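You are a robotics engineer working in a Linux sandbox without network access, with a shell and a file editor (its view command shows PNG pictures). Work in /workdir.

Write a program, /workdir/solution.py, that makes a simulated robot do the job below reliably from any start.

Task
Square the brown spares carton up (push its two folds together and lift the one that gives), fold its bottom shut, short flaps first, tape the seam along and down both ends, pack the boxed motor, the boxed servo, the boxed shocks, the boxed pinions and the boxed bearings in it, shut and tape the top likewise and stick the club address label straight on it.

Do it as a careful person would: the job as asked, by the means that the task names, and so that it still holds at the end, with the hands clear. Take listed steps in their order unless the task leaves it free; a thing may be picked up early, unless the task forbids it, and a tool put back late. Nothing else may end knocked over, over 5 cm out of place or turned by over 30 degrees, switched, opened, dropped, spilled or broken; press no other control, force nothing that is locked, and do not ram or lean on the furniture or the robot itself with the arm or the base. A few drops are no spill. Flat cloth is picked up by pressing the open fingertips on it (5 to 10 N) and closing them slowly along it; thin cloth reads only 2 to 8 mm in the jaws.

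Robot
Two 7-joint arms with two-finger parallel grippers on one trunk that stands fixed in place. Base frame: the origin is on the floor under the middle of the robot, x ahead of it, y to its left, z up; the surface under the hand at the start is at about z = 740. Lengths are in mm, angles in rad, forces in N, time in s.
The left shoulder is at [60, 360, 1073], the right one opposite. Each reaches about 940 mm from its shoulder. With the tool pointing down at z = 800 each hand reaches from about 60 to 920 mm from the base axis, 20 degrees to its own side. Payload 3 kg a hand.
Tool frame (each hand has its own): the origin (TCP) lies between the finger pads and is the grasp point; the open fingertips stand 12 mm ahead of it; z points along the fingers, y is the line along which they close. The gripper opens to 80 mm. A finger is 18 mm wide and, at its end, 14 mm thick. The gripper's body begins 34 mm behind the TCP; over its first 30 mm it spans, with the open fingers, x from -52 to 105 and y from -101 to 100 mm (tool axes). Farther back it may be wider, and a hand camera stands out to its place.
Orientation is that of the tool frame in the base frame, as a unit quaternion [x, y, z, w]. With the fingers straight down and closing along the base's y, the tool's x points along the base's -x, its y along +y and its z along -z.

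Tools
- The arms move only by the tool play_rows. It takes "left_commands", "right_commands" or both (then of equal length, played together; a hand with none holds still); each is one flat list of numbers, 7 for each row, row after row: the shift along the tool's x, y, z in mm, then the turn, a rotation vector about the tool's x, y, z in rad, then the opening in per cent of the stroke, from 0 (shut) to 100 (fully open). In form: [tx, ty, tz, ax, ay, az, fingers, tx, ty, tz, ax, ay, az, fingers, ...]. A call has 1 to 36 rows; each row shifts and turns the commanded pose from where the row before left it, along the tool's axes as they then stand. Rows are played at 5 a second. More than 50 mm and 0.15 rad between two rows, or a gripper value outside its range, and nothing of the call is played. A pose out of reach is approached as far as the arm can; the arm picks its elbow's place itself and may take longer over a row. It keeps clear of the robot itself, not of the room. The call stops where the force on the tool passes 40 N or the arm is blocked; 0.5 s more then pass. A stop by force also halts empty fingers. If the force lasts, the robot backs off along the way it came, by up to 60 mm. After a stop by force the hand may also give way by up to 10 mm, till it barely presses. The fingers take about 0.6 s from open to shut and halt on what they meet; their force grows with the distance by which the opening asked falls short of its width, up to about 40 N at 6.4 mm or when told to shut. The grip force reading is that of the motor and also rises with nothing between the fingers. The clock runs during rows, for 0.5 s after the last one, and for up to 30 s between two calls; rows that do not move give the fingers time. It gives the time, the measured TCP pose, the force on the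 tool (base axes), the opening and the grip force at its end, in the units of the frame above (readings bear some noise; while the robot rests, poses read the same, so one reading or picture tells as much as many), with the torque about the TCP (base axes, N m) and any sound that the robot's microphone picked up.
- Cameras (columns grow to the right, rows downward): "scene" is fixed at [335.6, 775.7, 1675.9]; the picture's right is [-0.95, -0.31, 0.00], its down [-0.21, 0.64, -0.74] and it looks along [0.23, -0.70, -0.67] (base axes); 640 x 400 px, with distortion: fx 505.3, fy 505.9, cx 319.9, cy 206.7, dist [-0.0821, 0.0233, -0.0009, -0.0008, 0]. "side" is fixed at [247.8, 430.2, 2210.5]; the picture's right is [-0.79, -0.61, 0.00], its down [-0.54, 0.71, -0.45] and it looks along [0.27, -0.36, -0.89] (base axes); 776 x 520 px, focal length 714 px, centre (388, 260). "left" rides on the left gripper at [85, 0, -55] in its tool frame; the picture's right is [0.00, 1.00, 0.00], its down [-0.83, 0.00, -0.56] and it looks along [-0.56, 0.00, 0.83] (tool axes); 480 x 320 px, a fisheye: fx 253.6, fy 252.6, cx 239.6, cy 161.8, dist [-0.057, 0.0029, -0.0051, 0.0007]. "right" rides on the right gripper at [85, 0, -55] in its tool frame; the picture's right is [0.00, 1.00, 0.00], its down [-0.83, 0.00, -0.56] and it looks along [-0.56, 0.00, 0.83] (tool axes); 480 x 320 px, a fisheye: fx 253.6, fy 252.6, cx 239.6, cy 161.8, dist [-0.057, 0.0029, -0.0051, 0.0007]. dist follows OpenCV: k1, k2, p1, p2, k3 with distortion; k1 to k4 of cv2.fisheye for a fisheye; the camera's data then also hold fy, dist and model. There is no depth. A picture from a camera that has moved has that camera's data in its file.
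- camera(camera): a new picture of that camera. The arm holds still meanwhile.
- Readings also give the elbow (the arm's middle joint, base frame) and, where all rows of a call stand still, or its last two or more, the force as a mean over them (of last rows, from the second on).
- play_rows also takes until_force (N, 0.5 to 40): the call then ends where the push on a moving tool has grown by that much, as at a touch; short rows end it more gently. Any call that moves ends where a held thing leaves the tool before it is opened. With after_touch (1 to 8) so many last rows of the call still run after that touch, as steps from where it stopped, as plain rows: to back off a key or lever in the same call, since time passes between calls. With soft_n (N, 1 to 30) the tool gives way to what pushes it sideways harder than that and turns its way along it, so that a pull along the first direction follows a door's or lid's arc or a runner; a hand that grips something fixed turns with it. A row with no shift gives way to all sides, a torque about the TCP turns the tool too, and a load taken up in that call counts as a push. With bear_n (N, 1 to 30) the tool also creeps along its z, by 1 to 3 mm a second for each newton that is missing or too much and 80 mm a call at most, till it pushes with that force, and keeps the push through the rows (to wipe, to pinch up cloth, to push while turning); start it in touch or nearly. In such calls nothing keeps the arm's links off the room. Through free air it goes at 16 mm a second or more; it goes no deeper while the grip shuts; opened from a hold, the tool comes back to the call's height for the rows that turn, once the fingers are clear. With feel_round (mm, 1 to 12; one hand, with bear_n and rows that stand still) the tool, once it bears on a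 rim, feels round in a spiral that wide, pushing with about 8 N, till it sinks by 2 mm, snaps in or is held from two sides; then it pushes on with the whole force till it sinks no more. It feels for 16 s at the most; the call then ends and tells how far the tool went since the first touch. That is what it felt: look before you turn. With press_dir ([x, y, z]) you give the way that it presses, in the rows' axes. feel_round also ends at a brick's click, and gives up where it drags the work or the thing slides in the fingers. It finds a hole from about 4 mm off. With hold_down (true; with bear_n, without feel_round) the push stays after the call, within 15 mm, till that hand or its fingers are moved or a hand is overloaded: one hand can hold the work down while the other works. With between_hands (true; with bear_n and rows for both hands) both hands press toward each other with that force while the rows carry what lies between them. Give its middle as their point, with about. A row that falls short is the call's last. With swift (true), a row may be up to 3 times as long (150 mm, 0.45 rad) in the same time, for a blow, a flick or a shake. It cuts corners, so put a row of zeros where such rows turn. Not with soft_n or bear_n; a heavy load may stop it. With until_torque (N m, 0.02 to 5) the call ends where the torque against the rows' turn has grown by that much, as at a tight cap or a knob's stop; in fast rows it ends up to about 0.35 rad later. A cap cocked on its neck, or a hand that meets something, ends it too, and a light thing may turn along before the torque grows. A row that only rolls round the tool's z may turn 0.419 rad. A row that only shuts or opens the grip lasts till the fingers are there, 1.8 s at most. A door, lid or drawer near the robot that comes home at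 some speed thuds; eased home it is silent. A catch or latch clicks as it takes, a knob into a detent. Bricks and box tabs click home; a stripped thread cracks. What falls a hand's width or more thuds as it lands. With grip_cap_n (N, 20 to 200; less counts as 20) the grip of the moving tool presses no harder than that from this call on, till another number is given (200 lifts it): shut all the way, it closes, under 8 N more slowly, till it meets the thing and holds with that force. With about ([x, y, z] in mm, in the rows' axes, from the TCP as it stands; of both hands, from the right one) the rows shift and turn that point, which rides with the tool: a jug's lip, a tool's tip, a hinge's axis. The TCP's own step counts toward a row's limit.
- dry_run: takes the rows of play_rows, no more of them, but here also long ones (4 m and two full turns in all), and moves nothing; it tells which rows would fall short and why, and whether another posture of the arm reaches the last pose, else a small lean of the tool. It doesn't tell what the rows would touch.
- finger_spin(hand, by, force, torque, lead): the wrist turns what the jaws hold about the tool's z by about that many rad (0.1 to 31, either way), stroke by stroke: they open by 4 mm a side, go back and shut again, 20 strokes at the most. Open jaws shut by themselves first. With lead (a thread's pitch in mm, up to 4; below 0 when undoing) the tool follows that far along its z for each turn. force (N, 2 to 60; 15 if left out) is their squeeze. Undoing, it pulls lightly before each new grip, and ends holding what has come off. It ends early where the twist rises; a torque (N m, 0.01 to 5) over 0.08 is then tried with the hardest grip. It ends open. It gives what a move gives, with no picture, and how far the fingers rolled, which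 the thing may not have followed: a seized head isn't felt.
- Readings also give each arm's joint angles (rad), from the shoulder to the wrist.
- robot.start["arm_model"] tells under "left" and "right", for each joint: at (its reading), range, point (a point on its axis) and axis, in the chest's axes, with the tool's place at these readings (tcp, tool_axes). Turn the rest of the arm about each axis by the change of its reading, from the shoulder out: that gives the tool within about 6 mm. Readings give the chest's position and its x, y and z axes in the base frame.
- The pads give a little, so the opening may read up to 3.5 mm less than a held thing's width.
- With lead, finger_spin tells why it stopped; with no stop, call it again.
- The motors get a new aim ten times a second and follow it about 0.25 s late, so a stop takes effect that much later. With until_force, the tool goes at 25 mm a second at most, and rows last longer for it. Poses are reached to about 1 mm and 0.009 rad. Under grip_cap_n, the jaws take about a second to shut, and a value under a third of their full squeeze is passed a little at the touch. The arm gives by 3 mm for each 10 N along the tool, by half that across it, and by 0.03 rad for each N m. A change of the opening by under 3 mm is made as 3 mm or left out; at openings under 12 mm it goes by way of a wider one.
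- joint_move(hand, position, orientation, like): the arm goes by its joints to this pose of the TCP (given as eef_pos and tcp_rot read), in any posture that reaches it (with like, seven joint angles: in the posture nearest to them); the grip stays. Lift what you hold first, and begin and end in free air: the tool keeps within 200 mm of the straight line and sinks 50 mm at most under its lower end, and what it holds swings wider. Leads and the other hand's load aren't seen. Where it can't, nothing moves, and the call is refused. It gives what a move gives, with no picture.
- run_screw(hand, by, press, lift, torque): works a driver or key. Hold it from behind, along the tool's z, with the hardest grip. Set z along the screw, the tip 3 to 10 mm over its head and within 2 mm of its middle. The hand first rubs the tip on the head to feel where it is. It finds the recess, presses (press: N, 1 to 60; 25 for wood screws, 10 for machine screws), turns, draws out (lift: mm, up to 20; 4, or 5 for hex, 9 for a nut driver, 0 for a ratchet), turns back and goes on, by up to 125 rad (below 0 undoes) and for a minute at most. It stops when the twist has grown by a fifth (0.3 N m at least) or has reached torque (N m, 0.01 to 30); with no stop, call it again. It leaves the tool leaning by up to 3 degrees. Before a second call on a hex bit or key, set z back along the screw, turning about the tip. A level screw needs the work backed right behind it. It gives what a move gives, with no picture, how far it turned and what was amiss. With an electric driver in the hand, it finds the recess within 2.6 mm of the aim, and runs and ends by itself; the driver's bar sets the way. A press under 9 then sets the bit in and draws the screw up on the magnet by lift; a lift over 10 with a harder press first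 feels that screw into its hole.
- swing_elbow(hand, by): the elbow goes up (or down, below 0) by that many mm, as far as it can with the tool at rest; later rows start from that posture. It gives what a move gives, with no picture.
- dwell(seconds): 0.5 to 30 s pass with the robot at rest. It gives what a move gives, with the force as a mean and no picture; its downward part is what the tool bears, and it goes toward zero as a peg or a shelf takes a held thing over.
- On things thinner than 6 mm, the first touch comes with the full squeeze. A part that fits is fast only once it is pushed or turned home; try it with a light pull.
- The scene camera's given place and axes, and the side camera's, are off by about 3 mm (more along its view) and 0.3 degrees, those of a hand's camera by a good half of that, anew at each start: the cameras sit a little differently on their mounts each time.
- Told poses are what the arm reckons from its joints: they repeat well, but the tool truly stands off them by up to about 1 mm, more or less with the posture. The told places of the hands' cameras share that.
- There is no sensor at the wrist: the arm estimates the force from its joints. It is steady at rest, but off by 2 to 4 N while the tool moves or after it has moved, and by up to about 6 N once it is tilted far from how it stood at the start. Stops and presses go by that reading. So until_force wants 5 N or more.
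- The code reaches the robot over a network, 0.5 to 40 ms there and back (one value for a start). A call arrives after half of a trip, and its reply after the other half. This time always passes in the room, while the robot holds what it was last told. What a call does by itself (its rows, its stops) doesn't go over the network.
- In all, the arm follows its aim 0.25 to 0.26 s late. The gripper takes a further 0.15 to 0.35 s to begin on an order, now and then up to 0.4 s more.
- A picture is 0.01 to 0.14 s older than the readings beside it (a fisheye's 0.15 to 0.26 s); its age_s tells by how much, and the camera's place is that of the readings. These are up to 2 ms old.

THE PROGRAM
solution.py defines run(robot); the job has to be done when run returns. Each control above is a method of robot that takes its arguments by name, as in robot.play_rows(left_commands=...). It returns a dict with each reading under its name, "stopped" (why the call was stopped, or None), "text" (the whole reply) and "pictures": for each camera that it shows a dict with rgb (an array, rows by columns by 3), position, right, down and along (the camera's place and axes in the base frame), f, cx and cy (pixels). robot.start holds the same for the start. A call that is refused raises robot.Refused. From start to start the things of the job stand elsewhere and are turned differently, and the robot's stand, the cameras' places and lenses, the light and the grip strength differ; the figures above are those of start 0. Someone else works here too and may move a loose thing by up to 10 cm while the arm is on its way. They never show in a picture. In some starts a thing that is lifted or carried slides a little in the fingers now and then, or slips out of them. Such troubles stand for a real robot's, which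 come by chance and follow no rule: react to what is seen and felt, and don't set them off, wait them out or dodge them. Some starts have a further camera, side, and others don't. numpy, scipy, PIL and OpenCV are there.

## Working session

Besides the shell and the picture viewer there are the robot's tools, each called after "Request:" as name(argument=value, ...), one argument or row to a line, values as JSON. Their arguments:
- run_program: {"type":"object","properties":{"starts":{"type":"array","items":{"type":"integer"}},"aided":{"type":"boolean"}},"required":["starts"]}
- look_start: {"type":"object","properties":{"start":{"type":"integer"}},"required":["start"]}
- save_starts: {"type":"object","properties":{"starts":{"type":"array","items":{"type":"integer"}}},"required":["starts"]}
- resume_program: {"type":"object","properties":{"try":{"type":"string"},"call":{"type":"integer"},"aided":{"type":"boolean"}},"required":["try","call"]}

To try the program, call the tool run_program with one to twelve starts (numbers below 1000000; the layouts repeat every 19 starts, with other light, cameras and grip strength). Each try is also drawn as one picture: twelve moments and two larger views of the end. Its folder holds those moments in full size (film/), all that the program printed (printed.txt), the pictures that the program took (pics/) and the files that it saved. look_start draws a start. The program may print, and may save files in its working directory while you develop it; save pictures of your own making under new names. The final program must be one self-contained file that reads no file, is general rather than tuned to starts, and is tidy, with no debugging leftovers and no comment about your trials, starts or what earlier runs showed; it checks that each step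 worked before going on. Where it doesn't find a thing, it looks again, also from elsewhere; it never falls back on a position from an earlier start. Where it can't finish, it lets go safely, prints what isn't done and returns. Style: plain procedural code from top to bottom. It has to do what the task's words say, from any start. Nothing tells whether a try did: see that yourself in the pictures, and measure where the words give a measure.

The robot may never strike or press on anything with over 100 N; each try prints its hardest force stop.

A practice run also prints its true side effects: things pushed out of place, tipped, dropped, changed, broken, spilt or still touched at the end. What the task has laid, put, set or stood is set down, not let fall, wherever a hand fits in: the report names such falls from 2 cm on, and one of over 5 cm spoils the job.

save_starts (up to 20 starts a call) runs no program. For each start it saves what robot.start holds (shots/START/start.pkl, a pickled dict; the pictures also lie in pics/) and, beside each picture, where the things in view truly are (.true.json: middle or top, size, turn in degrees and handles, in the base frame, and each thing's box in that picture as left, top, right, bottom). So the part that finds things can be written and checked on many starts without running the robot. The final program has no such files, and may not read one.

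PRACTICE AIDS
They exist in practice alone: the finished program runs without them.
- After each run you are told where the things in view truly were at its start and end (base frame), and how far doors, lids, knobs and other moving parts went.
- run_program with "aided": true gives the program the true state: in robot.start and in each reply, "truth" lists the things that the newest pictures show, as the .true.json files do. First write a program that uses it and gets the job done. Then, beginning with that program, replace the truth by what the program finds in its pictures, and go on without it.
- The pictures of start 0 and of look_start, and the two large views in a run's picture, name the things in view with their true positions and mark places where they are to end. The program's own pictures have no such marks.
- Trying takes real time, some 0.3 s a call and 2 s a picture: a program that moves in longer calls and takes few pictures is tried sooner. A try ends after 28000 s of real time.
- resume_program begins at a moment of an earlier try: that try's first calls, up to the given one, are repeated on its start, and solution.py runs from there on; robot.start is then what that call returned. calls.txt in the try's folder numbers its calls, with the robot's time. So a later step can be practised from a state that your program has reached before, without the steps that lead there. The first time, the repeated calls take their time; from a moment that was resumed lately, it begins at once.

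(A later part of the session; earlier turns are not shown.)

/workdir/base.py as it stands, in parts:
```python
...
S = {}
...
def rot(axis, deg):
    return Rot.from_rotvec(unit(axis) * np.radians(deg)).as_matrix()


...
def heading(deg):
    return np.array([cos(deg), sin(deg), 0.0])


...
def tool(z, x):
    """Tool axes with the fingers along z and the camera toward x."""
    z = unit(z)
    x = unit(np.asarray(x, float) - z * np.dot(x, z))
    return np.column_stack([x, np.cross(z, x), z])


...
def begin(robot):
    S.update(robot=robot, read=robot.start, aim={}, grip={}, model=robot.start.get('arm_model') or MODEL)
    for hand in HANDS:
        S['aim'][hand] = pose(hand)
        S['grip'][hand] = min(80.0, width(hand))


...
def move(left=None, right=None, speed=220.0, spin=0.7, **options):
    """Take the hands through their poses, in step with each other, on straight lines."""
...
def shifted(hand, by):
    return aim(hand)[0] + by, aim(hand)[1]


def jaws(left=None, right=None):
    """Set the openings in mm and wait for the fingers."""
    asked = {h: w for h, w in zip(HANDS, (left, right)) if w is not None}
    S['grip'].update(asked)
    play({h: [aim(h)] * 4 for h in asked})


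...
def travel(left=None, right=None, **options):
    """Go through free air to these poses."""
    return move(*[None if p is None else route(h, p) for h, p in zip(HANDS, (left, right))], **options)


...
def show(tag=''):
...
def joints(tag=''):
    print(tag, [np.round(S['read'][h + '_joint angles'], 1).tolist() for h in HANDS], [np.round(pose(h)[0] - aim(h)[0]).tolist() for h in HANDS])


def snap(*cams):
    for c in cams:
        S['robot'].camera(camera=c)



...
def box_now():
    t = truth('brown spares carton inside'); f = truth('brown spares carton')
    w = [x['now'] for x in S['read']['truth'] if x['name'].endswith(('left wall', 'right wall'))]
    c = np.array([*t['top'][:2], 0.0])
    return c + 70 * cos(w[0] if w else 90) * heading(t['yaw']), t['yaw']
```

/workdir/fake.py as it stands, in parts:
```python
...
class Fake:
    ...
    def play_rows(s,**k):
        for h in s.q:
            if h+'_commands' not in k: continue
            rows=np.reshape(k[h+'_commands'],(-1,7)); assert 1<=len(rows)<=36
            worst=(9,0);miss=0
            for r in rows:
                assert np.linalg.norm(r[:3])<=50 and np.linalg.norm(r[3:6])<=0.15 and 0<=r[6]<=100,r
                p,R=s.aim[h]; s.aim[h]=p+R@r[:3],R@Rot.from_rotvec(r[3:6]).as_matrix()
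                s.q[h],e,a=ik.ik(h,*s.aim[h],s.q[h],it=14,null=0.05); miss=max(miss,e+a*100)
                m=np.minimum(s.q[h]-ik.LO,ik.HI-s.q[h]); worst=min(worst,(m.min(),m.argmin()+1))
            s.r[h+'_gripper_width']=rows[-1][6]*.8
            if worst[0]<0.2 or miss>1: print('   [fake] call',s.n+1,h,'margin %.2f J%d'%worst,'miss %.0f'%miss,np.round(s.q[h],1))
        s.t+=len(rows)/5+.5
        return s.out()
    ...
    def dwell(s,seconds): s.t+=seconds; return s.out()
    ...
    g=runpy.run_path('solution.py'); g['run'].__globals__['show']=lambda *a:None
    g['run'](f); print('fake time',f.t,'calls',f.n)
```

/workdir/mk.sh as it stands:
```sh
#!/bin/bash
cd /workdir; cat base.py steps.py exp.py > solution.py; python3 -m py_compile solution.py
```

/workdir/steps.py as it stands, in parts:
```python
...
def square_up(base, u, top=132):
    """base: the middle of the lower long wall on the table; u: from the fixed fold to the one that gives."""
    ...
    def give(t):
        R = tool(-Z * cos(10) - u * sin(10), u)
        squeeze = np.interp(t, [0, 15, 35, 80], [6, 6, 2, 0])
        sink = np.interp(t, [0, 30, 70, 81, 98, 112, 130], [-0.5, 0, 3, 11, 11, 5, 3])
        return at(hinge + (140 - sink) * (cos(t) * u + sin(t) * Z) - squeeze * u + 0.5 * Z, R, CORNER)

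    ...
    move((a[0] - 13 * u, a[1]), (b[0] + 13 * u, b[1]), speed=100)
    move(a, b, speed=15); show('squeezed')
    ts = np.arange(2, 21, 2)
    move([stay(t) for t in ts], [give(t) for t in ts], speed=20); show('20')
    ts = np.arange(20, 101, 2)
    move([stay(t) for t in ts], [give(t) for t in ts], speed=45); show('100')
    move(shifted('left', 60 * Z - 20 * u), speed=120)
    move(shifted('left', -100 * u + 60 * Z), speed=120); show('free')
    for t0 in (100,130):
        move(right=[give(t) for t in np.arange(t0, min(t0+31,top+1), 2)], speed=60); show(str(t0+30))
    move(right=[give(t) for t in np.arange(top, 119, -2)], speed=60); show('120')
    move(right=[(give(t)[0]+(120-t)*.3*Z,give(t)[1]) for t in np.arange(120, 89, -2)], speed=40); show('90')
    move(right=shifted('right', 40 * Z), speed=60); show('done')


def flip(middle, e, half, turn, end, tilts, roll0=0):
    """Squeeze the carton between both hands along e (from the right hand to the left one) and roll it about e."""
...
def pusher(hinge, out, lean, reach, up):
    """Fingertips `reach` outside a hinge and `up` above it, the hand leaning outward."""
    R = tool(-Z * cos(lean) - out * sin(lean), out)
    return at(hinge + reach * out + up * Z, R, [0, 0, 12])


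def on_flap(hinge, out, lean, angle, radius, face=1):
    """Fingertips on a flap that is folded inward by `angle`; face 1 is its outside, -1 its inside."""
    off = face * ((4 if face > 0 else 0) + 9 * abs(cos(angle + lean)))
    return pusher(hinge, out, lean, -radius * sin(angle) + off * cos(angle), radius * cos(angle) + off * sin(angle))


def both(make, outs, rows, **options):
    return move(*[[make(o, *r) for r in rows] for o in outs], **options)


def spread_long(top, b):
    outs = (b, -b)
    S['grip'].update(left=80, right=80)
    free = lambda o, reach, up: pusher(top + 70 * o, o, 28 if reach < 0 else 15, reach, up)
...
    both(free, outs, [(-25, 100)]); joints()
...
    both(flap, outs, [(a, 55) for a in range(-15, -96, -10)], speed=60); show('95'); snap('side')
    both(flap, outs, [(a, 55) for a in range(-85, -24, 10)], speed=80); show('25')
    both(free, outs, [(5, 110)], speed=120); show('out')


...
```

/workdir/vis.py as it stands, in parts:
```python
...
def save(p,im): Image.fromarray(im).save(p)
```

```bash
cd /workdir; cat runs/021_start8/calls.txt | tr '\n' ';' | cut -c300-; python3 - <<'E'
from PIL import Image
import glob
f=sorted(glob.glob('runs/021_start8/pics/*side.png'))[-3:]
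ims=[Image.open(x).crop((260,110,600,360)).resize((476,350)) for x in f]
W=Image.new('RGB',(476*3,350))
for i,m in enumerate(ims): W.paste(m,(476*i,0))
W.save('v/a.png')
E
```

```text
ay_rows;17 37.4 s play_rows;18 38.5 s play_rows;19 39.4 s play_rows;20 46.3 s play_rows;21 48.5 s play_rows;22 49.8 s play_rows;23 51.1 s play_rows;24 53.6 s play_rows;25 53.6 s camera;26 55.2 s play_rows;27 56.3 s play_rows;28 58.1 s play_rows;29 60.0 s play_rows;30 61.3 s play_rows;31 63.6 s play_rows;32 64.8 s play_rows;33 64.8 s camera;34 66.3 s play_rows;35 67.8 s play_rows;36 67.8 s camera;
```

View /workdir/v/a.png

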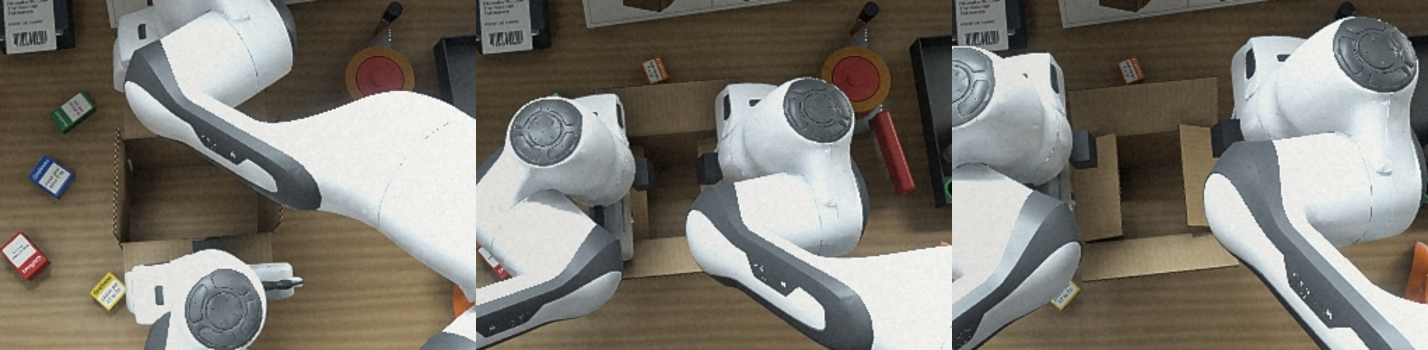

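```bash
cd /workdir; cat > exp.py <<'E'
def run(robot):
    begin(robot)
    S['grip'].update(left=60,right=60)
    top=np.array([537.9,-77.7,912]); a=heading(89); outs=(a,-a)
    free = lambda o, reach, up: pusher(top + 100 * o - 4 * Z, o, 12, reach, up)
    flap = lambda o, angle, r: on_flap(top + 100 * o - 4 * Z, o, 8, angle, r)
    def back(m):
        both(flap, outs, [(t, 36) for t in range(m, 59, -10)], speed=60); show('rest')
    def fwd(m):
        both(flap, outs, [(t, 36) for t in range(70, m+1, 10)], speed=40); show('at %d'%m)
    both(flap, outs, [(130,36)]); show('130')
    S['read']=robot.dwell(seconds=10); show('dwell')
    back(130)
    fwd(150); back(150)
    fwd(160); back(160)
    fwd(170); back(170)
    both(free, outs, [(0, 110)], speed=120); show('out')
E
./mk.sh
```

```text
(no output)
```

Request:
resume_program(
  try="021_start8",
  call=32,
  aided=true,
)

```text
start 8: the program ran to its end; ended at 90 s after 10 calls; force stops 0; side effects: none; picture: runs/022_start8/film.png
truly, at the start (base frame, mm): brown spares carton middle [549.0, -82.0, 742.0], turned -92.0 degrees; boxed motor middle [483.0, 188.0, 760.0], turned 128.0 degrees; brown spares carton inside top [504.0, -81.0, 813.0], turned -92.0 degrees; boxed servo middle [605.0, 142.0, 753.0], turned -39.0 degrees; boxed shocks middle [710.0, 103.0, 751.0], turned 34.0 degrees; boxed pinions middle [419.0, 65.0, 750.0], turned -47.0 degrees; boxed bearings middle [762.0, -72.0, 752.0], turned -163.0 degrees; club address label middle [848.0, 153.0, 815.0], turned -89.0 degrees; brown spares carton back top flap middle [630.0, -225.0, 751.0], turned to 0.0 degrees (shut 90.0, open 0.0); brown spares carton right top flap middle [625.0, -255.0, 744.0],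 turned to -0.0 degrees (shut 90.0, open 0.0); brown spares carton back wall middle [544.0, -222.0, 751.0], turned to 178.0 degrees (shut 90.0, open 0.0); brown spares carton right wall middle [543.0, -253.0, 744.0], turned to 2.0 degrees (shut 90.0, open 0.0); red tape gun middle [674.0, -398.0, 769.0], turned 10.0 degrees; brown spares carton front top flap middle [635.0, -85.0, 742.0], turned to 0.0 degrees (shut 90.0, open 0.0); brown spares carton back bottom flap middle [458.0, -219.0, 751.0], turned to 0.0 degrees (shut 90.0, open 0.0); brown spares carton left top flap middle [632.0, -55.0, 748.0], turned to 0.0 degrees (shut 90.0, open 0.0)
truly, at the end (base frame, mm): brown spares carton middle [465.0, -78.0, 861.0], turned -90.0 degrees; boxed motor middle [483.0, 188.0, 760.0], turned 128.0 degrees; brown spares carton inside top [537.0, -77.0, 906.0], turned -90.0 degrees; boxed servo middle [605.0, 142.0, 753.0], turned -39.0 degrees; boxed shocks middle [710.0, 103.0, 751.0], turned 34.0 degrees; boxed pinions middle [419.0, 65.0, 750.0], turned -47.0 degrees; boxed bearings middle [762.0, -72.0, 752.0], turned -163.0 degrees; club address label middle [848.0, 153.0, 815.0], turned -89.0 degrees; brown spares carton right bottom flap middle [539.0, -146.0, 910.0], turned to 86.4 degrees (shut 90.0, open 0.0); brown spares carton left bottom flap middle [535.0, -13.0, 910.0], turned to 87.7 degrees (shut 90.0, open 0.0); brown spares carton right wall middle [538.0, -181.0, 861.0], turned to 87.8 degrees (shut 90.0, open 0.0); brown spares carton left wall middle [536.0, 22.0, 861.0], turned to 87.8 degrees (shut 90.0, open 0.0); brown spares carton back bottom flap middle [635.0, -81.0, 937.0], turned to -46.8 degrees (shut 90.0, open 0.0); brown spares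 carton front bottom flap middle [439.0, -78.0, 936.0], turned to -47.1 degrees (shut 90.0, open 0.0); brown spares carton back wall middle [609.0, -82.0, 861.0], turned to 92.2 degrees (shut 90.0, open 0.0); brown spares carton right top flap middle [538.0, -181.0, 779.0], turned to -0.0 degrees (shut 90.0, open 0.0)
truly, parts that move: brown spares carton back top flap turns from 90 (shut) to 0 (open) degrees: 0 at the start, -0.1 to 0.3 on the way, 0.1 at the end; brown spares carton right top flap turns from 90 (shut) to 0 (open) degrees: -0 at the start, -0 to -0 on the way, -0 at the end; brown spares carton back wall turns from 90 (shut) to 0 (open) degrees: 178 at the start, 91 to 178 on the way, 92.2 at the end; brown spares carton right wall turns from 90 (shut) to 0 (open) degrees: 2 at the start, 2 to 89 on the way, 87.8 at the end; brown spares carton front top flap turns from 90 (shut) to 0 (open) degrees: 0 at the start, 0 to 0.2 on the way, 0.2 at the end; brown spares carton back bottom flap turns from 90 (shut) to 0 (open) degrees: 0 at the start, -94.9 to 0 on the way, -46.8 at the end; brown spares carton left top flap turns from 90 (shut) to 0 (open) degrees: 0 at the start, 0 to 0 on the way, -0 at the end; brown spares carton left wall turns from 90 (shut) to 0 (open) degrees: 85.3 at the start, 84.6 to 89 on the way, 87.8 at the end
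130 C[467, -77, 861] y-90 t90 I[539, -77, 906] y-90 Kbf=-47 Kw=91 fbf=-47 lbf=125 ltf=0 lw=89 rbf=124 rw=89 | L [-2  0  6] R [3 3 6]
dwell C[467, -77, 861] y-90 t90 I[539, -77, 906] y-90 Kbf=-47 Kw=91 fbf=-47 lbf=126 ltf=0 lw=89 rbf=125 rw=89 | L [-1 -1  5] R [3 2 5]
rest C[466, -76, 861] y-90 t90 I[538, -76, 906] y-90 Kbf=-47 Kw=92 fbf=-47 lbf=75 ltf=0 lw=88 rbf=75 rw=88 | L [0 0 0] R [ 0  1 -1]
at 150 C[466, -76, 861] y-90 t90 I[538, -75, 906] y-90 Kbf=-56 Kw=93 lbf=144 ltf=0 lw=87 rbf=144 rtf=0 rw=87 | L [ 0 -4  7] R [0 6 8]
rest C[466, -77, 861] y-89 t90 I[537, -76, 906] y-89 Kbf=-47 Kw=93 fbf=-47 lbf=79 lw=87 rbf=78 rtf=0 rw=87 | L [ 0 -1  0] R [ 0  1 -1]
at 160 C[466, -77, 861] y-89 t90 I[538, -76, 906] y-89 Kbf=-64 Kw=93 lbf=154 ltf=0 lw=87 rbf=152 rtf=0 rw=87 | L [-1 -5  6] R [ 1  6 11]
rest C[466, -77, 861] y-89 t90 I[537, -76, 906] y-89 Kbf=-47 Kw=92 fbf=-47 lbf=83 lw=88 rbf=82 rtf=0 rw=88 | L [0 0 1] R [ 0  0 -1]
at 170 C[466, -77, 861] y-89 t90 I[537, -76, 906] y-89 Kbf=-70 Kw=93 lbf=165 ltf=0 lw=87 rbf=160 rtf=0 rw=87 | L [ 0 -5  8] R [ 0  8 11]
rest C[465, -78, 861] y-90 t90 I[537, -77, 906] y-90 Kbf=-47 Kw=92 fbf=-47 lbf=88 lw=88 rbf=86 rtf=0 rw=88 | L [ 0 -2  1] R [ 0  0 -1]
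out C[465, -78, 861] y-90 t90 I[537, -77, 906] y-90 Kbf=-47 Kw=92 fbf=-47 lbf=88 lw=88 rbf=86 rtf=0 rw=88 | L [-1  0  0] R [1 0 0]
```

```bash
cd /workdir
python3 - <<'E'
s=open('steps.py').read()
a=s.index("def spread_long")
s=s[:a]+'''def wait(seconds):
    S['read'] = S['robot'].dwell(seconds=seconds)


def turn_carton(middle, b, end, by):
    """Take the standing carton between both hands by its long walls and turn it about the vertical."""
    def grip(share, reach, up):
        out = rot(Z, by * share) @ b
        return [pusher(middle + (end - middle) * share + 74 * o, o, 40, 6.9 + reach, up) for o in (out, -out)]
    S['grip'].update(left=70, right=70)
    travel(*grip(0, 30, 150)); joints()
    move(*grip(0, 22, 15), speed=150)
    move(*grip(0, -4, 15), speed=40); show('grip')
    path = [grip(s, -4, 25) for s in np.linspace(0, 1, 13)] + [grip(1, -4, 14.5)]
    move([p[0] for p in path], [p[1] for p in path], speed=100, spin=0.5); show('turned')
    move(*grip(1, 22, 15), speed=60)
    move(*grip(1, 30, 150)); show('off')


def spread_long(top, b):
    outs = (b, -b)
    S['grip'].update(left=80, right=80)
    free = lambda o, reach, up: pusher(top + 70 * o, o, 28 if reach < 0 else 15, reach, up)
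    flap = lambda o, angle, r: on_flap(top + 70 * o, o, np.interp(angle, [-70, -15], [10, 28]), angle, r, -1)
    travel(*[free(o, -25, 100) for o in outs]); joints()
    both(free, outs, [(-25, 50)], speed=80); show('in')
    both(flap, outs, [(a, 55) for a in range(-15, -96, -10)], speed=60); show('95')
    both(flap, outs, [(a, 55) for a in range(-85, -24, 10)], speed=80); show('25')
    both(free, outs, [(5, 110)], speed=120); show('out')


def fold_short(top, a):
    outs = (a, -a)
    S['grip'].update(left=60, right=60)
    free = lambda o, reach, up: pusher(top + 100 * o - 4 * Z, o, 8, reach, up)
    flap = lambda o, angle, r: on_flap(top + 100 * o - 4 * Z, o, np.interp(angle, [0, 70, 100, 150], [8, 22, 22, 17]), angle, r)
    travel(*[free(o, 30, 110) for o in outs]); joints()
    both(free, outs, [(28, 52)], speed=80); show('in')
    radius = lambda t: np.interp(t, [0, 70, 130], [52, 42, 36])
    both(flap, outs, [(t, radius(t)) for t in range(0, 91, 10)], speed=60); show('90')
    both(flap, outs, [(t, radius(t)) for t in range(90, 151, 10)], speed=40); show('most')
    wait(12)
    both(flap, outs, [(t, radius(t)) for t in range(150, 49, -10)], speed=50); show('60')
    both(free, outs, [(0, 110)], speed=120); show('out')


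def fold_long(top, b):
    outs = (b, -b)
    S['grip'].update(left=80, right=80)
    free = lambda o, reach, up: pusher(top + 70 * o, o, 12, reach, up)
    flap = lambda o, angle, r: on_flap(top + 70 * o, o, np.interp(angle, [0, 60], [12, 35]), angle, r)
    travel(*[free(o, 78, 110) for o in outs]); joints()
    both(free, outs, [(78, 32)], speed=100); show('in')
    both(free, outs, [(30, 38)], speed=60)
    both(flap, outs, [(t, 42) for t in range(0, 93, 4)], speed=50); show('90')
    wait(10)
    both(flap, outs, [(t, 42) for t in range(90, 29, -10)], speed=60); show('30')
    both(free, outs, [(20, 110)], speed=120); show('out')
'''
open('steps.py','w').write(s)
E
cat > exp.py <<'E'
def around(top, left, right, far=170):
    travel(pusher(top, heading(left), 12, far, 120), pusher(top, heading(right), 12, far, 120))
def run(robot):
    begin(robot)
    c,yaw = box_now(); c[2]=861; a = heading(yaw+180); b = np.cross(Z,a); print(c,yaw)
    move(shifted('left',50*a+60*Z),shifted('right',-50*a+60*Z))
    top=c+51*Z
    around(top,90,-90,200); around(top,135,-45)
    end=np.array([570,-80,861.])
    turn_carton(c,b,end,-(yaw+180))
    top=end+51*Z
    spread_long(top,Y)
    around(top,135,-45)
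    fold_short(top,-X)
    around(top,135,-45)
    fold_long(top,Y)
    snap('side')
E
./mk.sh
```

```text
(no output)
```

Request:
resume_program(
  try="018_start8",
  call=18,
  aided=true,
)

```text
start 8: the program crashed; ended at 50 s after 4 calls; force stops 0; side effects: none; picture: runs/023_start8/film.png
truly, at the start (base frame, mm): brown spares carton middle [549.0, -82.0, 742.0], turned -92.0 degrees; boxed motor middle [483.0, 188.0, 760.0], turned 128.0 degrees; brown spares carton inside top [504.0, -81.0, 813.0], turned -92.0 degrees; boxed servo middle [605.0, 142.0, 753.0], turned -39.0 degrees; boxed shocks middle [710.0, 103.0, 751.0], turned 34.0 degrees; boxed pinions middle [419.0, 65.0, 750.0], turned -47.0 degrees; boxed bearings middle [762.0, -72.0, 752.0], turned -163.0 degrees; club address label middle [848.0, 153.0, 815.0], turned -89.0 degrees; brown spares carton back top flap middle [630.0, -225.0, 751.0], turned to 0.0 degrees (shut 90.0, open 0.0); brown spares carton right top flap middle [625.0, -255.0, 744.0], turned to -0.0 degrees (shut 90.0, open 0.0); brown spares carton back wall middle [544.0, -222.0, 751.0], turned to 178.0 degrees (shut 90.0, open 0.0); brown spares carton right wall middle [543.0, -253.0, 744.0], turned to 2.0 degrees (shut 90.0, open 0.0); red tape gun middle [674.0, -398.0, 769.0], turned 10.0 degrees; brown spares carton front top flap middle [635.0, -85.0, 742.0], turned to 0.0 degrees (shut 90.0, open 0.0); brown spares carton back bottom flap middle [458.0, -219.0, 751.0], turned to 0.0 degrees (shut 90.0, open 0.0); brown spares carton left top flap middle [632.0, -55.0, 748.0], turned to 0.0 degrees (shut 90.0, open 0.0)
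truly, at the end (base frame, mm): brown spares carton middle [466.0, -71.0, 861.0], turned -91.0 degrees; boxed motor middle [483.0, 188.0, 760.0], turned 128.0 degrees; brown spares carton inside top [538.0, -72.0, 906.0], turned -91.0 degrees; boxed servo middle [605.0, 142.0, 753.0], turned -39.0 degrees; boxed shocks middle [710.0, 103.0, 751.0], turned 34.0 degrees; boxed pinions middle [419.0, 65.0, 750.0], turned -47.0 degrees; boxed bearings middle [762.0, -72.0, 752.0], turned -163.0 degrees; club address label middle [848.0, 153.0, 815.0], turned -89.0 degrees; brown spares carton front bottom flap middle [466.0, -71.0, 948.0], turned to 0.1 degrees (shut 90.0, open 0.0); brown spares carton back bottom flap middle [609.0, -84.0, 948.0], turned to 0.0 degrees (shut 90.0, open 0.0); brown spares carton back wall middle [609.0, -84.0, 861.0], turned to 94.7 degrees (shut 90.0, open 0.0); brown spares carton right bottom flap middle [536.0, -180.0, 944.0], turned to -0.0 degrees (shut 90.0, open 0.0); brown spares carton left bottom flap middle [539.0, 24.0, 944.0], turned to 0.0 degrees (shut 90.0, open 0.0); brown spares carton right wall middle [537.0, -180.0, 861.0], turned to 85.3 degrees (shut 90.0, open 0.0); brown spares carton left wall middle [539.0, 24.0, 861.0], turned to 85.3 degrees (shut 90.0, open 0.0); brown spares carton front top flap middle [466.0, -71.0, 775.0], turned to 0.2 degrees (shut 90.0, open 0.0)
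truly, parts that move: brown spares carton back top flap turns from 90 (shut) to 0 (open) degrees: 0 at the start, 0 to 0 on the way, 0 at the end; brown spares carton right top flap turns from 90 (shut) to 0 (open) degrees: -0 at the start, -0 to -0 on the way, -0 at the end; brown spares carton back wall turns from 90 (shut) to 0 (open) degrees: 178 at the start, 94.7 to 178 on the way, 94.7 at the end; brown spares carton right wall turns from 90 (shut) to 0 (open) degrees: 2 at the start, 2 to 85.3 on the way, 85.3 at the end; brown spares carton front top flap turns from 90 (shut) to 0 (open) degrees: 0 at the start, 0 to 0.2 on the way, 0.2 at the end; brown spares carton back bottom flap turns from 90 (shut) to 0 (open) degrees: 0 at the start, 0 to 0 on the way, 0 at the end; brown spares carton left top flap turns from 90 (shut) to 0 (open) degrees: 0 at the start, 0 to 0 on the way, 0 at the end; brown spares carton left wall turns from 90 (shut) to 0 (open) degrees: 85.3 at the start, 85.3 to 85.3 on the way, 85.3 at the end
[537.89989831 -77.73482203 861.        ] -91.0
  !! right hand out of reach, approached as far as the arm can: row 7 (row 7: the arm is stretched; short by 9.0 mm and 0.07 rad)
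reach [[-0.6, -1.1, 1.6, 2.3, 0.9, 0.6, 0.4], [0.2, 1.1, 0.4, 0.6, -0.0, 2.1, -2.6]] [[-0.0, -0.0, -0.0], [2.0, -10.0, 1.0]]
Traceback (most recent call last):
  File "solution.py", line 366, in run
    turn_carton(c,b,end,-(yaw+180))
    ~~~~~~~~~~~^^^^^^^^^^^^^^^^^^^^
  File "solution.py", line 309, in turn_carton
    travel(*grip(0, 30, 150)); joints()
    ~~~~~~^^^^^^^^^^^^^^^^^^^
  File "solution.py", line 180, in travel
    return move(*[None if p is None else route(h, p) for h, p in zip(HANDS, (left, right))], **options)
  File "solution.py", line 102, in move
    return play(dense, **options)
  File "solution.py", line 124, in play
    joints('reach'); raise Failed('out of reach')
                     ^^^^^^^^^^^^^^^^^^^^^^^^^^^^
<run_path>.Failed: out of reach
```

```bash
cd /workdir; python3 - <<'E'
s=open('steps.py').read()
a=s.index("def turn_carton"); b=s.index("def spread_long")
s=s[:a]+'''def turn_carton(top, a, end):
    """Pinch the far long flap and draw the standing carton round till its seam points ahead."""
    by = np.degrees(np.arctan2(a[1], -a[0]))
    def grip(share, up):
        along = rot(Z, by * share) @ a
        return top + (end - top) * share + 72 * np.cross(along, Z) + (54 + up) * Z, tool(-Z, along)
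    S['grip'].update(left=40)
    travel(left=grip(0, 60)); joints()
    move(left=grip(0, 0), speed=100)
    jaws(left=0); show('grip')
    move(left=[grip(s, 1) for s in np.linspace(0, 1, 13)], speed=80, spin=0.5); show('turned')
    jaws(left=40)
    move(left=grip(1, 60)); show('off')


'''+s[b:]
open('steps.py','w').write(s)
s=open('fake.py').read()
s=s.replace("g['run'](f)","g['run'].__globals__['STAGE']=0; g['run'].__globals__['FAKE']=True; g['run'].__globals__['joints']=lambda *a:None\n    g['run'](f)")
s=s.replace("print('   [fake] call',s.n+1,","print('   [fake] call',s.n+1,[f.name for f in __import__('traceback').extract_stack()[2:] if f.name not in('move','play','play_rows','travel','both')][-1:],")
open('fake.py','w').write(s)
E
cat > exp.py <<'E'
STAGE=1
FAKE=False
def around(top, left, right, far=170):
    travel(pusher(top, heading(left), 12, far, 120), pusher(top, heading(right), 12, far, 120))
def run(robot):
    begin(robot)
    if STAGE<=0:
        base = np.array([549,-82,740.]); u = heading(-92); v = np.cross(Z,u)
        square_up(base, u)
        mid = base + 74*Z; e = -u
        end = np.array([540,-80,740+121.5])
        P = flip(mid, e, 104, 90, end, [25,0], -30)
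        def up(ps,d): return [(p+d*Z,R) for p,R in ps]
        S['grip'].update(left=50,right=50)
        travel(*up(P(0,145),120)); joints()
        move(*P(0,140),speed=120); joints()
        move(*P(0,99.5),speed=40); show('grip')
        ss=np.linspace(0,1,19)
        path=[up(P(s,99.5),np.interp(s,[0,.3,.6,1],[30,60,50,15])) for s in ss]
        move([p[0] for p in path],[p[1] for p in path],speed=80,spin=.5); show('turned'); joints()
        move(*P(1,99.5),speed=30); show('down')
        move(*P(1,125),speed=60); show('off')
    if STAGE<=1:
        c,yaw = (np.array([540,-80,0.]),-92) if FAKE else box_now()
        c[2]=912; a = heading(yaw+180)
        move(shifted('left',50*a+60*Z),shifted('right',-50*a+60*Z))
        around(c,90,-90,230)
        top=np.array([570,-80,912.])
        turn_carton(c,a,top)
        spread_long(top,Y)
        around(top,135,-45)
        fold_short(top,-X)
        around(top,135,-45)
        fold_long(top,Y)
        snap('side')
E
./mk.sh; python3 fake.py 8
```

```text
fake time 109.89999999999998 calls 47
```

Request:
resume_program(
  try="018_start8",
  call=18,
  aided=true,
)

```text
start 8: the program crashed; ended at 94 s after 21 calls; force stops 0; side effects: none; picture: runs/024_start8/film.png
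truly, at the start (base frame, mm): brown spares carton middle [549.0, -82.0, 742.0], turned -92.0 degrees; boxed motor middle [483.0, 188.0, 760.0], turned 128.0 degrees; brown spares carton inside top [504.0, -81.0, 813.0], turned -92.0 degrees; boxed servo middle [605.0, 142.0, 753.0], turned -39.0 degrees; boxed shocks middle [710.0, 103.0, 751.0], turned 34.0 degrees; boxed pinions middle [419.0, 65.0, 750.0], turned -47.0 degrees; boxed bearings middle [762.0, -72.0, 752.0], turned -163.0 degrees; club address label middle [848.0, 153.0, 815.0], turned -89.0 degrees; brown spares carton back top flap middle [630.0, -225.0, 751.0], turned to 0.0 degrees (shut 90.0, open 0.0); brown spares carton right top flap middle [625.0, -255.0, 744.0], turned to -0.0 degrees (shut 90.0, open 0.0); brown spares carton back wall middle [544.0, -222.0, 751.0], turned to 178.0 degrees (shut 90.0, open 0.0); brown spares carton right wall middle [543.0, -253.0, 744.0], turned to 2.0 degrees (shut 90.0, open 0.0); red tape gun middle [674.0, -398.0, 769.0], turned 10.0 degrees; brown spares carton front top flap middle [635.0, -85.0, 742.0], turned to 0.0 degrees (shut 90.0, open 0.0); brown spares carton back bottom flap middle [458.0, -219.0, 751.0], turned to 0.0 degrees (shut 90.0, open 0.0); brown spares carton left top flap middle [632.0, -55.0, 748.0], turned to 0.0 degrees (shut 90.0, open 0.0)
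truly, at the end (base frame, mm): brown spares carton middle [519.0, -150.0, 861.0], turned 6.0 degrees; boxed motor middle [483.0, 188.0, 760.0], turned 128.0 degrees; brown spares carton inside top [512.0, -78.0, 906.0], turned 6.0 degrees; boxed servo middle [605.0, 142.0, 753.0], turned -39.0 degrees; boxed shocks middle [710.0, 103.0, 751.0], turned 34.0 degrees; boxed pinions middle [419.0, 65.0, 750.0], turned -47.0 degrees; boxed bearings middle [762.0, -72.0, 752.0], turned -163.0 degrees; club address label middle [848.0, 153.0, 815.0], turned -89.0 degrees; brown spares carton left bottom flap middle [435.0, -89.0, 940.0], turned to 27.1 degrees (shut 90.0, open 0.0); brown spares carton right bottom flap middle [624.0, -67.0, 944.0], turned to -5.1 degrees (shut 90.0, open 0.0); brown spares carton front bottom flap middle [522.0, -175.0, 937.0], turned to -46.5 degrees (shut 90.0, open 0.0); brown spares carton back bottom flap middle [517.0, 20.0, 937.0], turned to -46.0 degrees (shut 90.0, open 0.0); brown spares carton left wall middle [418.0, -89.0, 861.0], turned to 83.3 degrees (shut 90.0, open 0.0); brown spares carton right wall middle [621.0, -67.0, 861.0], turned to 83.3 degrees (shut 90.0, open 0.0); brown spares carton back wall middle [520.0, -6.0, 861.0], turned to 96.7 degrees (shut 90.0, open 0.0); brown spares carton left top flap middle [418.0, -89.0, 779.0], turned to 0.0 degrees (shut 90.0, open 0.0)
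truly, parts that move: brown spares carton back top flap turns from 90 (shut) to 0 (open) degrees: 0 at the start, -0.2 to 0 on the way, -0.2 at the end; brown spares carton right top flap turns from 90 (shut) to 0 (open) degrees: -0 at the start, -0 to -0 on the way, -0 at the end; brown spares carton back wall turns from 90 (shut) to 0 (open) degrees: 178 at the start, 94.7 to 178 on the way, 96.7 at the end; brown spares carton right wall turns from 90 (shut) to 0 (open) degrees: 2 at the start, 2 to 85.3 on the way, 83.3 at the end; brown spares carton front top flap turns from 90 (shut) to 0 (open) degrees: 0 at the start, 0 to 1.5 on the way, 1.5 at the end; brown spares carton back bottom flap turns from 90 (shut) to 0 (open) degrees: 0 at the start, -94 to 0 on the way, -46 at the end; brown spares carton left top flap turns from 90 (shut) to 0 (open) degrees: 0 at the start, 0 to 0 on the way, 0 at the end; brown spares carton left wall turns from 90 (shut) to 0 (open) degrees: 85.3 at the start, 71.5 to 85.3 on the way, 83.3 at the end
0 -1  1] R [2 2 1]
off C[533, -142, 861] y0 t90 I[533, -71, 906] y0 Kbf=0 Ktf=0 Kw=108 fbf=0 lbf=0 lw=72 rbf=0 rw=72 | L [ 0 -2  0] R [2 2 1]
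 [[-0.4, 0.4, 1.1, 2.0, 0.0, 0.6, -1.0], [-0.0, 0.0, 0.3, 2.2, 0.6, 0.8, -1.7]] [[-0.0, 0.0, 1.0], [2.0, 0.0, 1.0]]
in C[533, -146, 861] y0 t89 I[533, -75, 907] y0 Kbf=-1 Ktf=0 Kw=108 fbf=-2 lbf=0 lw=72 rbf=0 rw=72 | L [0 1 1] R [-1  0  2]
95 C[538, -154, 861] y-1 t90 I[539, -83, 906] y-1 Kbf=-94 Ktf=0 Kw=98 fbf=-95 ftf=2 lbf=0 rbf=0 rw=82 | L [ 1 -2  4] R [0 3 5]
25 C[537, -154, 861] y-1 t90 I[539, -83, 906] y-1 Kbf=-46 Ktf=0 Kw=98 fbf=-47 lbf=0 lw=82 rbf=0 rw=82 | L [-2  0  1] R [0 0 0]
out C[537, -154, 861] y-1 t90 I[539, -83, 906] y-1 Kbf=-46 Ktf=0 Kw=98 fbf=-47 lbf=0 lw=82 rbf=0 rw=82 | L [0 0 1] R [ 1 -1 -2]
 [[-0.9, -0.4, 1.7, 2.1, 0.4, 0.9, 0.6], [0.1, 0.7, 0.4, 1.2, -0.2, 1.4, -2.6]] [[1.0, 0.0, 0.0], [2.0, -1.0, -1.0]]
in C[509, -151, 880] y-1 t92 I[501, -77, 921] y-1 Kbf=-46 Kw=98 fbf=-46 lbf=45 lw=82 rbf=0 rtf=0 rw=82 | L [0 0 5] R [1 0 1]
90 C[517, -149, 861] y4 t90 I[513, -77, 906] y4 Kbf=-46 Kw=95 fbf=-46 lbf=33 lw=85 rbf=0 rtf=0 rw=85 | L [0 0 0] R [0 1 1]
most C[519, -148, 861] y4 t90 I[514, -76, 906] y4 Kbf=-57 Kw=95 fbf=-56 lbf=30 lw=85 rbf=-16 rtf=0 rw=85 | L [ 4 -1  6] R [-4 -1  0]
60 C[519, -150, 861] y6 t90 I[512, -78, 906] y6 Kbf=-46 Kw=97 fbf=-46 lbf=27 lw=83 rbf=-5 rtf=0 rw=83 | L [ 1 -1  0] R [-1  1 -1]
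  !! left hand out of reach, approached as far as the arm can: row 4 (row 4: the arm would meet the other arm; short by 6.0 mm and 0.017 rad)
reach [[-1.1, -0.5, 1.8, 2.0, 0.5, 0.9, 0.5], [0.1, 0.5, 0.4, 1.4, -0.2, 1.3, -2.6]] [[2.0, 0.0, -5.0], [2.0, -0.0, -0.0]]
Traceback (most recent call last):
  File "solution.py", line 388, in run
    fold_short(top,-X)
    ~~~~~~~~~~^^^^^^^^
  File "solution.py", line 342, in fold_short
    both(free, outs, [(0, 110)], speed=120); show('out')
    ~~~~^^^^^^^^^^^^^^^^^^^^^^^^^^^^^^^^^^^
  File "solution.py", line 296, in both
    return move(*[[make(o, *r) for r in rows] for o in outs], **options)
  File "solution.py", line 102, in move
    return play(dense, **options)
  File "solution.py", line 124, in play
    joints('reach'); raise Failed('out of reach')
                     ^^^^^^^^^^^^^^^^^^^^^^^^^^^^
<run_path>.Failed: out of reach
```

```bash
cd /workdir; head -5 runs/024_start8/printed.txt | cut -c1-200
```

```text
 [[0.1, 0.7, 0.8, 1.4, -0.5, 1.2, -0.7], [-0.2, -0.2, 0.2, 2.3, 0.3, 1.0, -1.7]] [[0.0, 2.0, 2.0], [1.0, -1.0, 1.0]]
grip C[468, -62, 861] y-91 t90 I[540, -63, 906] y-91 Kbf=0 Ktf=0 Kw=99 fbf=0 lbf=0 lw=81 rbf=0 rw=81 | L [0 1 0] R [1 1 1]
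turned C[533, -143, 861] y0 t90 I[533, -72, 907] y0 Kbf=0 Ktf=0 Kw=108 fbf=0 lbf=0 lw=72 rbf=0 rw=72 | L [ 0 -1  1] R [2 2 1]
off C[533, -142, 861] y0 t90 I[533, -71, 906] y0 Kbf=0 Ktf=0 Kw=108 fbf=0 lbf=0 lw=72 rbf=0 rw=72 | L [ 0 -2  0] R [2 2 1]
 [[-0.4, 0.4, 1.1, 2.0, 0.0, 0.6, -1.0], [-0.0, 0.0, 0.3, 2.2, 0.6, 0.8, -1.7]] [[-0.0, 0.0, 1.0], [2.0, 0.0, 1.0]]
```

```bash
cd /workdir; python3 - <<'E'
s=open('steps.py').read()
s=s.replace("""    for t0 in (100,130):
        move(right=[give(t) for t in np.arange(t0, min(t0+31,top+1), 2)], speed=60); show(str(t0+30))
""","""    move(right=[give(t) for t in np.arange(100, top + 1, 2)], speed=60); show('most')
    wait(20)
""")
s=s.replace("free = lambda o, reach, up: pusher(top + 100 * o - 4 * Z, o, 8, reach, up)","free = lambda o, reach, up: pusher(top + 100 * o - 4 * Z, o, 8 if reach > 20 else 18, reach, up)")
s=s.replace("free(o, 30, 110)","free(o, 38, 110)").replace("[(28, 52)]","[(38, 52)]")
open('steps.py','w').write(s)
s=open('exp.py').read()
s=s.replace("STAGE=1","STAGE=0")
open('exp.py','w').write(s)
E
./mk.sh; python3 fake.py 8
```

```text
fake time 129.60000000000002 calls 47
```

Request:
run_program(
  starts=[8],
  aided=true,
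)

```text
start 8: the program ran to its end; ended at 134 s after 48 calls; force stops 0; side effects: none; picture: runs/025_start8/film.png
truly, at the start (base frame, mm): brown spares carton middle [549.0, -82.0, 742.0], turned -92.0 degrees; boxed motor middle [483.0, 188.0, 760.0], turned 128.0 degrees; brown spares carton inside top [504.0, -81.0, 813.0], turned -92.0 degrees; boxed servo middle [605.0, 142.0, 753.0], turned -39.0 degrees; boxed shocks middle [710.0, 103.0, 751.0], turned 34.0 degrees; boxed pinions middle [419.0, 65.0, 750.0], turned -47.0 degrees; boxed bearings middle [762.0, -72.0, 752.0], turned -163.0 degrees; club address label middle [848.0, 153.0, 815.0], turned -89.0 degrees; brown spares carton back top flap middle [630.0, -225.0, 751.0], turned to 0.0 degrees (shut 90.0, open 0.0); brown spares carton right top flap middle [625.0, -255.0, 744.0], turned to -0.0 degrees (shut 90.0, open 0.0); brown spares carton back wall middle [544.0, -222.0, 751.0], turned to 178.0 degrees (shut 90.0, open 0.0); brown spares carton right wall middle [543.0, -253.0, 744.0], turned to 2.0 degrees (shut 90.0, open 0.0); red tape gun middle [674.0, -398.0, 769.0], turned 10.0 degrees; brown spares carton front top flap middle [635.0, -85.0, 742.0], turned to 0.0 degrees (shut 90.0, open 0.0); brown spares carton back bottom flap middle [458.0, -219.0, 751.0], turned to 0.0 degrees (shut 90.0, open 0.0); brown spares carton left top flap middle [632.0, -55.0, 748.0], turned to 0.0 degrees (shut 90.0, open 0.0)
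truly, at the end (base frame, mm): brown spares carton middle [567.0, -153.0, 861.0], turned 0.0 degrees; boxed motor middle [483.0, 188.0, 760.0], turned 128.0 degrees; brown spares carton inside top [566.0, -81.0, 906.0], turned 0.0 degrees; boxed servo middle [553.0, 177.0, 753.0], turned -36.0 degrees; boxed shocks middle [710.0, 103.0, 751.0], turned 34.0 degrees; boxed pinions middle [419.0, 65.0, 750.0], turned -47.0 degrees; boxed bearings middle [762.0, -72.0, 752.0], turned -163.0 degrees; club address label middle [848.0, 153.0, 815.0], turned -89.0 degrees; brown spares carton front bottom flap middle [567.0, -127.0, 937.0], turned to 45.7 degrees (shut 90.0, open 0.0); brown spares carton back bottom flap middle [567.0, -34.0, 938.0], turned to 44.0 degrees (shut 90.0, open 0.0); brown spares carton right bottom flap middle [633.0, -80.0, 910.0], turned to 86.4 degrees (shut 90.0, open 0.0); brown spares carton left bottom flap middle [501.0, -81.0, 910.0], turned to 86.6 degrees (shut 90.0, open 0.0); brown spares carton back wall middle [567.0, -9.0, 861.0], turned to 90.4 degrees (shut 90.0, open 0.0); brown spares carton left wall middle [465.0, -81.0, 861.0], turned to 89.6 degrees (shut 90.0, open 0.0); brown spares carton front top flap middle [567.0, -152.0, 775.0], turned to 0.4 degrees (shut 90.0, open 0.0); brown spares carton back top flap middle [567.0, -9.0, 775.0], turned to 1.0 degrees (shut 90.0, open 0.0)
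truly, parts that move: brown spares carton back top flap turns from 90 (shut) to 0 (open) degrees: 0 at the start, 0 to 1 on the way, 1 at the end; brown spares carton right top flap turns from 90 (shut) to 0 (open) degrees: -0 at the start, -0 to -0 on the way, 0 at the end; brown spares carton back wall turns from 90 (shut) to 0 (open) degrees: 178 at the start, 46.1 to 178 on the way, 90.4 at the end; brown spares carton right wall turns from 90 (shut) to 0 (open) degrees: 2 at the start, 2 to 133.9 on the way, 89.6 at the end; brown spares carton front top flap turns from 90 (shut) to 0 (open) degrees: 0 at the start, 0 to 2.1 on the way, 0.4 at the end; brown spares carton back bottom flap turns from 90 (shut) to 0 (open) degrees: 0 at the start, -93.8 to 83 on the way, 44 at the end; brown spares carton left top flap turns from 90 (shut) to 0 (open) degrees: 0 at the start, 0 to 0 on the way, -0 at the end; brown spares carton left wall turns from 90 (shut) to 0 (open) degrees: 2 at the start, 2 to 99 on the way, 89.6 at the end
0.1, 0.7, 0.8, 1.4, -0.5, 1.3, -0.7], [-0.2, -0.2, 0.2, 2.3, 0.3, 1.0, -1.7]] [[0.0, -1.0, 0.0], [-1.0, 1.0, 0.0]]
grip C[468, -77, 861] y-92 t90 I[540, -79, 906] y-92 Kbf=0 Ktf=0 Kw=90 fbf=0 lbf=0 lw=90 rbf=0 rw=90 | L [0 0 0] R [ 1  1 -1]
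turned C[547, -150, 862] y0 t90 I[548, -79, 907] y0 Kbf=0 Ktf=0 Kw=99 fbf=0 lbf=0 lw=81 rbf=0 rw=81 | L [ 0 -1  0] R [1 1 0]
off C[548, -149, 861] y0 t90 I[548, -77, 906] y0 Kbf=0 Ktf=0 Kw=99 fbf=0 lbf=0 lw=81 rbf=0 rw=81 | L [0 0 1] R [0 0 0]
 [[-0.5, 0.5, 1.2, 2.0, -0.1, 0.6, -1.0], [0.0, 0.0, 0.3, 2.2, 0.6, 0.8, -1.7]] [[-0.0, -1.0, 2.0], [-0.0, 0.0, 0.0]]
in C[548, -149, 861] y0 t90 I[548, -77, 906] y0 Kbf=0 Kw=99 fbf=0 ftf=0 lbf=0 lw=81 rbf=0 rw=81 | L [ 0 -1  2] R [-1  0  3]
95 C[550, -153, 861] y0 t90 I[551, -81, 906] y0 Kbf=-94 Ktf=0 Kw=96 fbf=-95 ftf=1 lbf=0 rbf=0 rw=84 | L [ 0 -2  6] R [-1  2  5]
25 C[550, -153, 861] y0 t90 I[551, -81, 906] y0 Kbf=-46 Kw=96 fbf=-46 ftf=1 lbf=0 lw=84 rbf=0 rw=84 | L [-1  0  2] R [ 1 -2  0]
out C[550, -153, 861] y0 t90 I[551, -81, 906] y0 Kbf=-46 Kw=96 fbf=-46 ftf=1 lbf=0 lw=84 rbf=0 rw=84 | L [-1 -1  1] R [0 1 1]
 [[-0.9, -0.6, 1.6, 2.1, 0.6, 1.0, 0.5], [0.1, 0.7, 0.4, 1.2, -0.2, 1.4, -2.6]] [[-1.0, 0.0, 1.0], [-0.0, 1.0, 0.0]]
in C[550, -153, 861] y0 t90 I[551, -81, 906] y0 Kbf=-46 Kw=96 fbf=-46 lbf=0 ltf=0 lw=84 rbf=0 rw=84 | L [-1 -1  0] R [0 1 1]
90 C[569, -151, 861] y1 t90 I[568, -80, 906] y1 Kbf=-46 Kw=92 fbf=-46 lbf=81 lw=88 rbf=82 rtf=0 rw=88 | L [ 3 -2  5] R [-2  2  7]
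most C[569, -152, 861] y1 t90 I[568, -80, 906] y1 Kw=91 fbf=-57 lbf=137 ltf=0 lw=89 rbf=139 rtf=0 rw=89 | L [ 4 -1  5] R [-5  2  9]
60 C[568, -152, 861] y1 t90 I[567, -80, 906] y1 Kbf=-46 Kw=92 fbf=-46 lbf=83 lw=88 rbf=84 rtf=0 rw=88 | L [ 1  0 -2] R [-1 -1  0]
out C[568, -152, 861] y1 t90 I[567, -80, 906] y1 Kbf=-46 Kw=92 fbf=-46 lbf=83 lw=88 rbf=84 rtf=0 rw=88 | L [ 2 -1  0] R [0 1 1]
 [[-0.5, 0.2, 1.1, 2.1, 0.0, 0.9, -1.1], [-0.1, -0.0, 0.3, 2.2, 0.3, 0.9, -1.5]] [[0.0, 0.0, 1.0], [-1.0, 0.0, 0.0]]
in C[568, -152, 861] y1 t90 I[567, -80, 906] y1 Kbf=-46 Ktf=1 Kw=92 fbf=-46 ftf=1 lbf=83 rbf=84 rw=88 | L [-1 -1  0] R [-1  1  1]
90 C[568, -152, 861] y0 t90 I[568, -81, 906] y0 Kbf=82 Kw=90 fbf=85 ftf=0 lbf=89 lw=90 rbf=89 rw=90 | L [-1  5  7] R [-1 -4  6]
30 C[567, -153, 861] y0 t90 I[566, -81, 906] y0 Kbf=44 Kw=90 fbf=46 ftf=0 lbf=87 lw=90 rbf=86 rw=90 | L [1 0 1] R [ 1  2 -1]
out C[567, -153, 861] y0 t90 I[566, -81, 906] y0 Kbf=44 Kw=90 fbf=46 ftf=0 lbf=87 lw=90 rbf=86 rw=90 | L [ 0  0 -1] R [ 0  1 -1]
```

```bash
cd /workdir; d=$(ls -d runs/* | tail -1); head -24 $d/printed.txt | grep -v '^ \[\[' | cut -c1-150; tail -1 $d/calls.txt
```

```text
squeezed C[550, -82, 742] y-92 t0 I[505, -80, 814] y-92 Kw=178 ftf=0 lbf=0 ltf=0 lw=2 rbf=0 rtf=0 rw=2 | L [ 1 12  3] R [ -1 -14   0]
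20 C[550, -82, 742] y-92 t0 I[505, -81, 813] y-92 Kbf=0 Kw=160 lbf=0 ltf=0 lw=20 rbf=0 rtf=0 rw=20 | L [ 1 10  2] R [  0 -10   0]
100 C[550, -80, 742] y-92 t0 I[505, -78, 813] y-92 Ktf=0 Kw=81 lbf=0 ltf=0 lw=99 rbf=0 rtf=0 rw=99 | L [-1  0  1] R [-4  0 21]
free C[550, -80, 742] y-92 t0 I[505, -78, 813] y-92 Kbf=0 Ktf=0 Kw=81 lw=99 rbf=0 rtf=0 rw=99 | L [-1 -1  2] R [-3  0 20]
most C[549, -86, 742] y-92 t0 I[504, -85, 813] y-92 Kbf=0 Ktf=0 Kw=46 fbf=0 ftf=0 rbf=0 rtf=0 rw=134 | L [-1  0  2] R [0 0 5]
120 C[548, -90, 742] y-92 t0 I[504, -88, 813] y-92 Kbf=0 Ktf=0 Kw=57 ftf=0 rbf=0 rtf=0 rw=123 | L [-1  0  1] R [1 4 2]
90 C[549, -90, 742] y-92 t0 I[504, -89, 813] y-92 Kbf=0 Ktf=0 Kw=86 rbf=0 rtf=0 rw=94 | L [-1  0  2] R [0 2 4]
done C[549, -90, 742] y-92 t0 I[504, -89, 813] y-92 Kbf=0 Ktf=0 Kw=89 rbf=0 rtf=0 rw=91 | L [-1  0  1] R [ 0  0 -1]
grip C[550, -83, 742] y-92 t0 I[505, -81, 814] y-92 Kbf=0 Kw=89 lbf=0 ltf=0 lw=91 rbf=0 rtf=0 rw=91 | L [0 8 2] R [-1 -9  0]
turned C[469, -78, 876] y-92 t90 I[541, -80, 920] y-92 Kw=90 ftf=0 lbf=0 ltf=0 lw=90 rbf=0 rtf=0 rw=90 | L [ 1 10  1] R [ -1 -11  -2]
down C[469, -77, 862] y-92 t90 I[541, -79, 906] y-92 Kw=90 fbf=0 lbf=0 ltf=0 lw=90 rbf=0 rtf=0 rw=90 | L [-2 10  4] R [ -1 -10   1]
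off C[469, -77, 861] y-92 t90 I[540, -79, 906] y-92 Kw=90 fbf=0 lbf=0 ltf=0 lw=90 rbf=0 rtf=0 rw=90 | L [0 0 1] R [ 0  0 -2]
grip C[468, -77, 861] y-92 t90 I[540, -79, 906] y-92 Kbf=0 Ktf=0 Kw=90 fbf=0 lbf=0 lw=90 rbf=0 rw=90 | L [0 0 0] R [ 1  1 -1]
turned C[547, -150, 862] y0 t90 I[548, -79, 907] y0 Kbf=0 Ktf=0 Kw=99 fbf=0 lbf=0 lw=81 rbf=0 rw=81 | L [ 0 -1  0] R [1 1 0]
off C[548, -149, 861] y0 t90 I[548, -77, 906] y0 Kbf=0 Ktf=0 Kw=99 fbf=0 lbf=0 lw=81 rbf=0 rw=81 | L [0 0 1] R [0 0 0]
in C[548, -149, 861] y0 t90 I[548, -77, 906] y0 Kbf=0 Kw=99 fbf=0 ftf=0 lbf=0 lw=81 rbf=0 rw=81 | L [ 0 -1  2] R [-1  0  3]
95 C[550, -153, 861] y0 t90 I[551, -81, 906] y0 Kbf=-94 Ktf=0 Kw=96 fbf=-95 ftf=1 lbf=0 rbf=0 rw=84 | L [ 0 -2  6] R [-1  2  5]
25 C[550, -153, 861] y0 t90 I[551, -81, 906] y0 Kbf=-46 Kw=96 fbf=-46 ftf=1 lbf=0 lw=84 rbf=0 rw=84 | L [-1  0  2] R [ 1 -2  0]
out C[550, -153, 861] y0 t90 I[551, -81, 906] y0 Kbf=-46 Kw=96 fbf=-46 ftf=1 lbf=0 lw=84 rbf=0 rw=84 | L [-1 -1  1] R [0 1 1]
48 133.9 s camera
```

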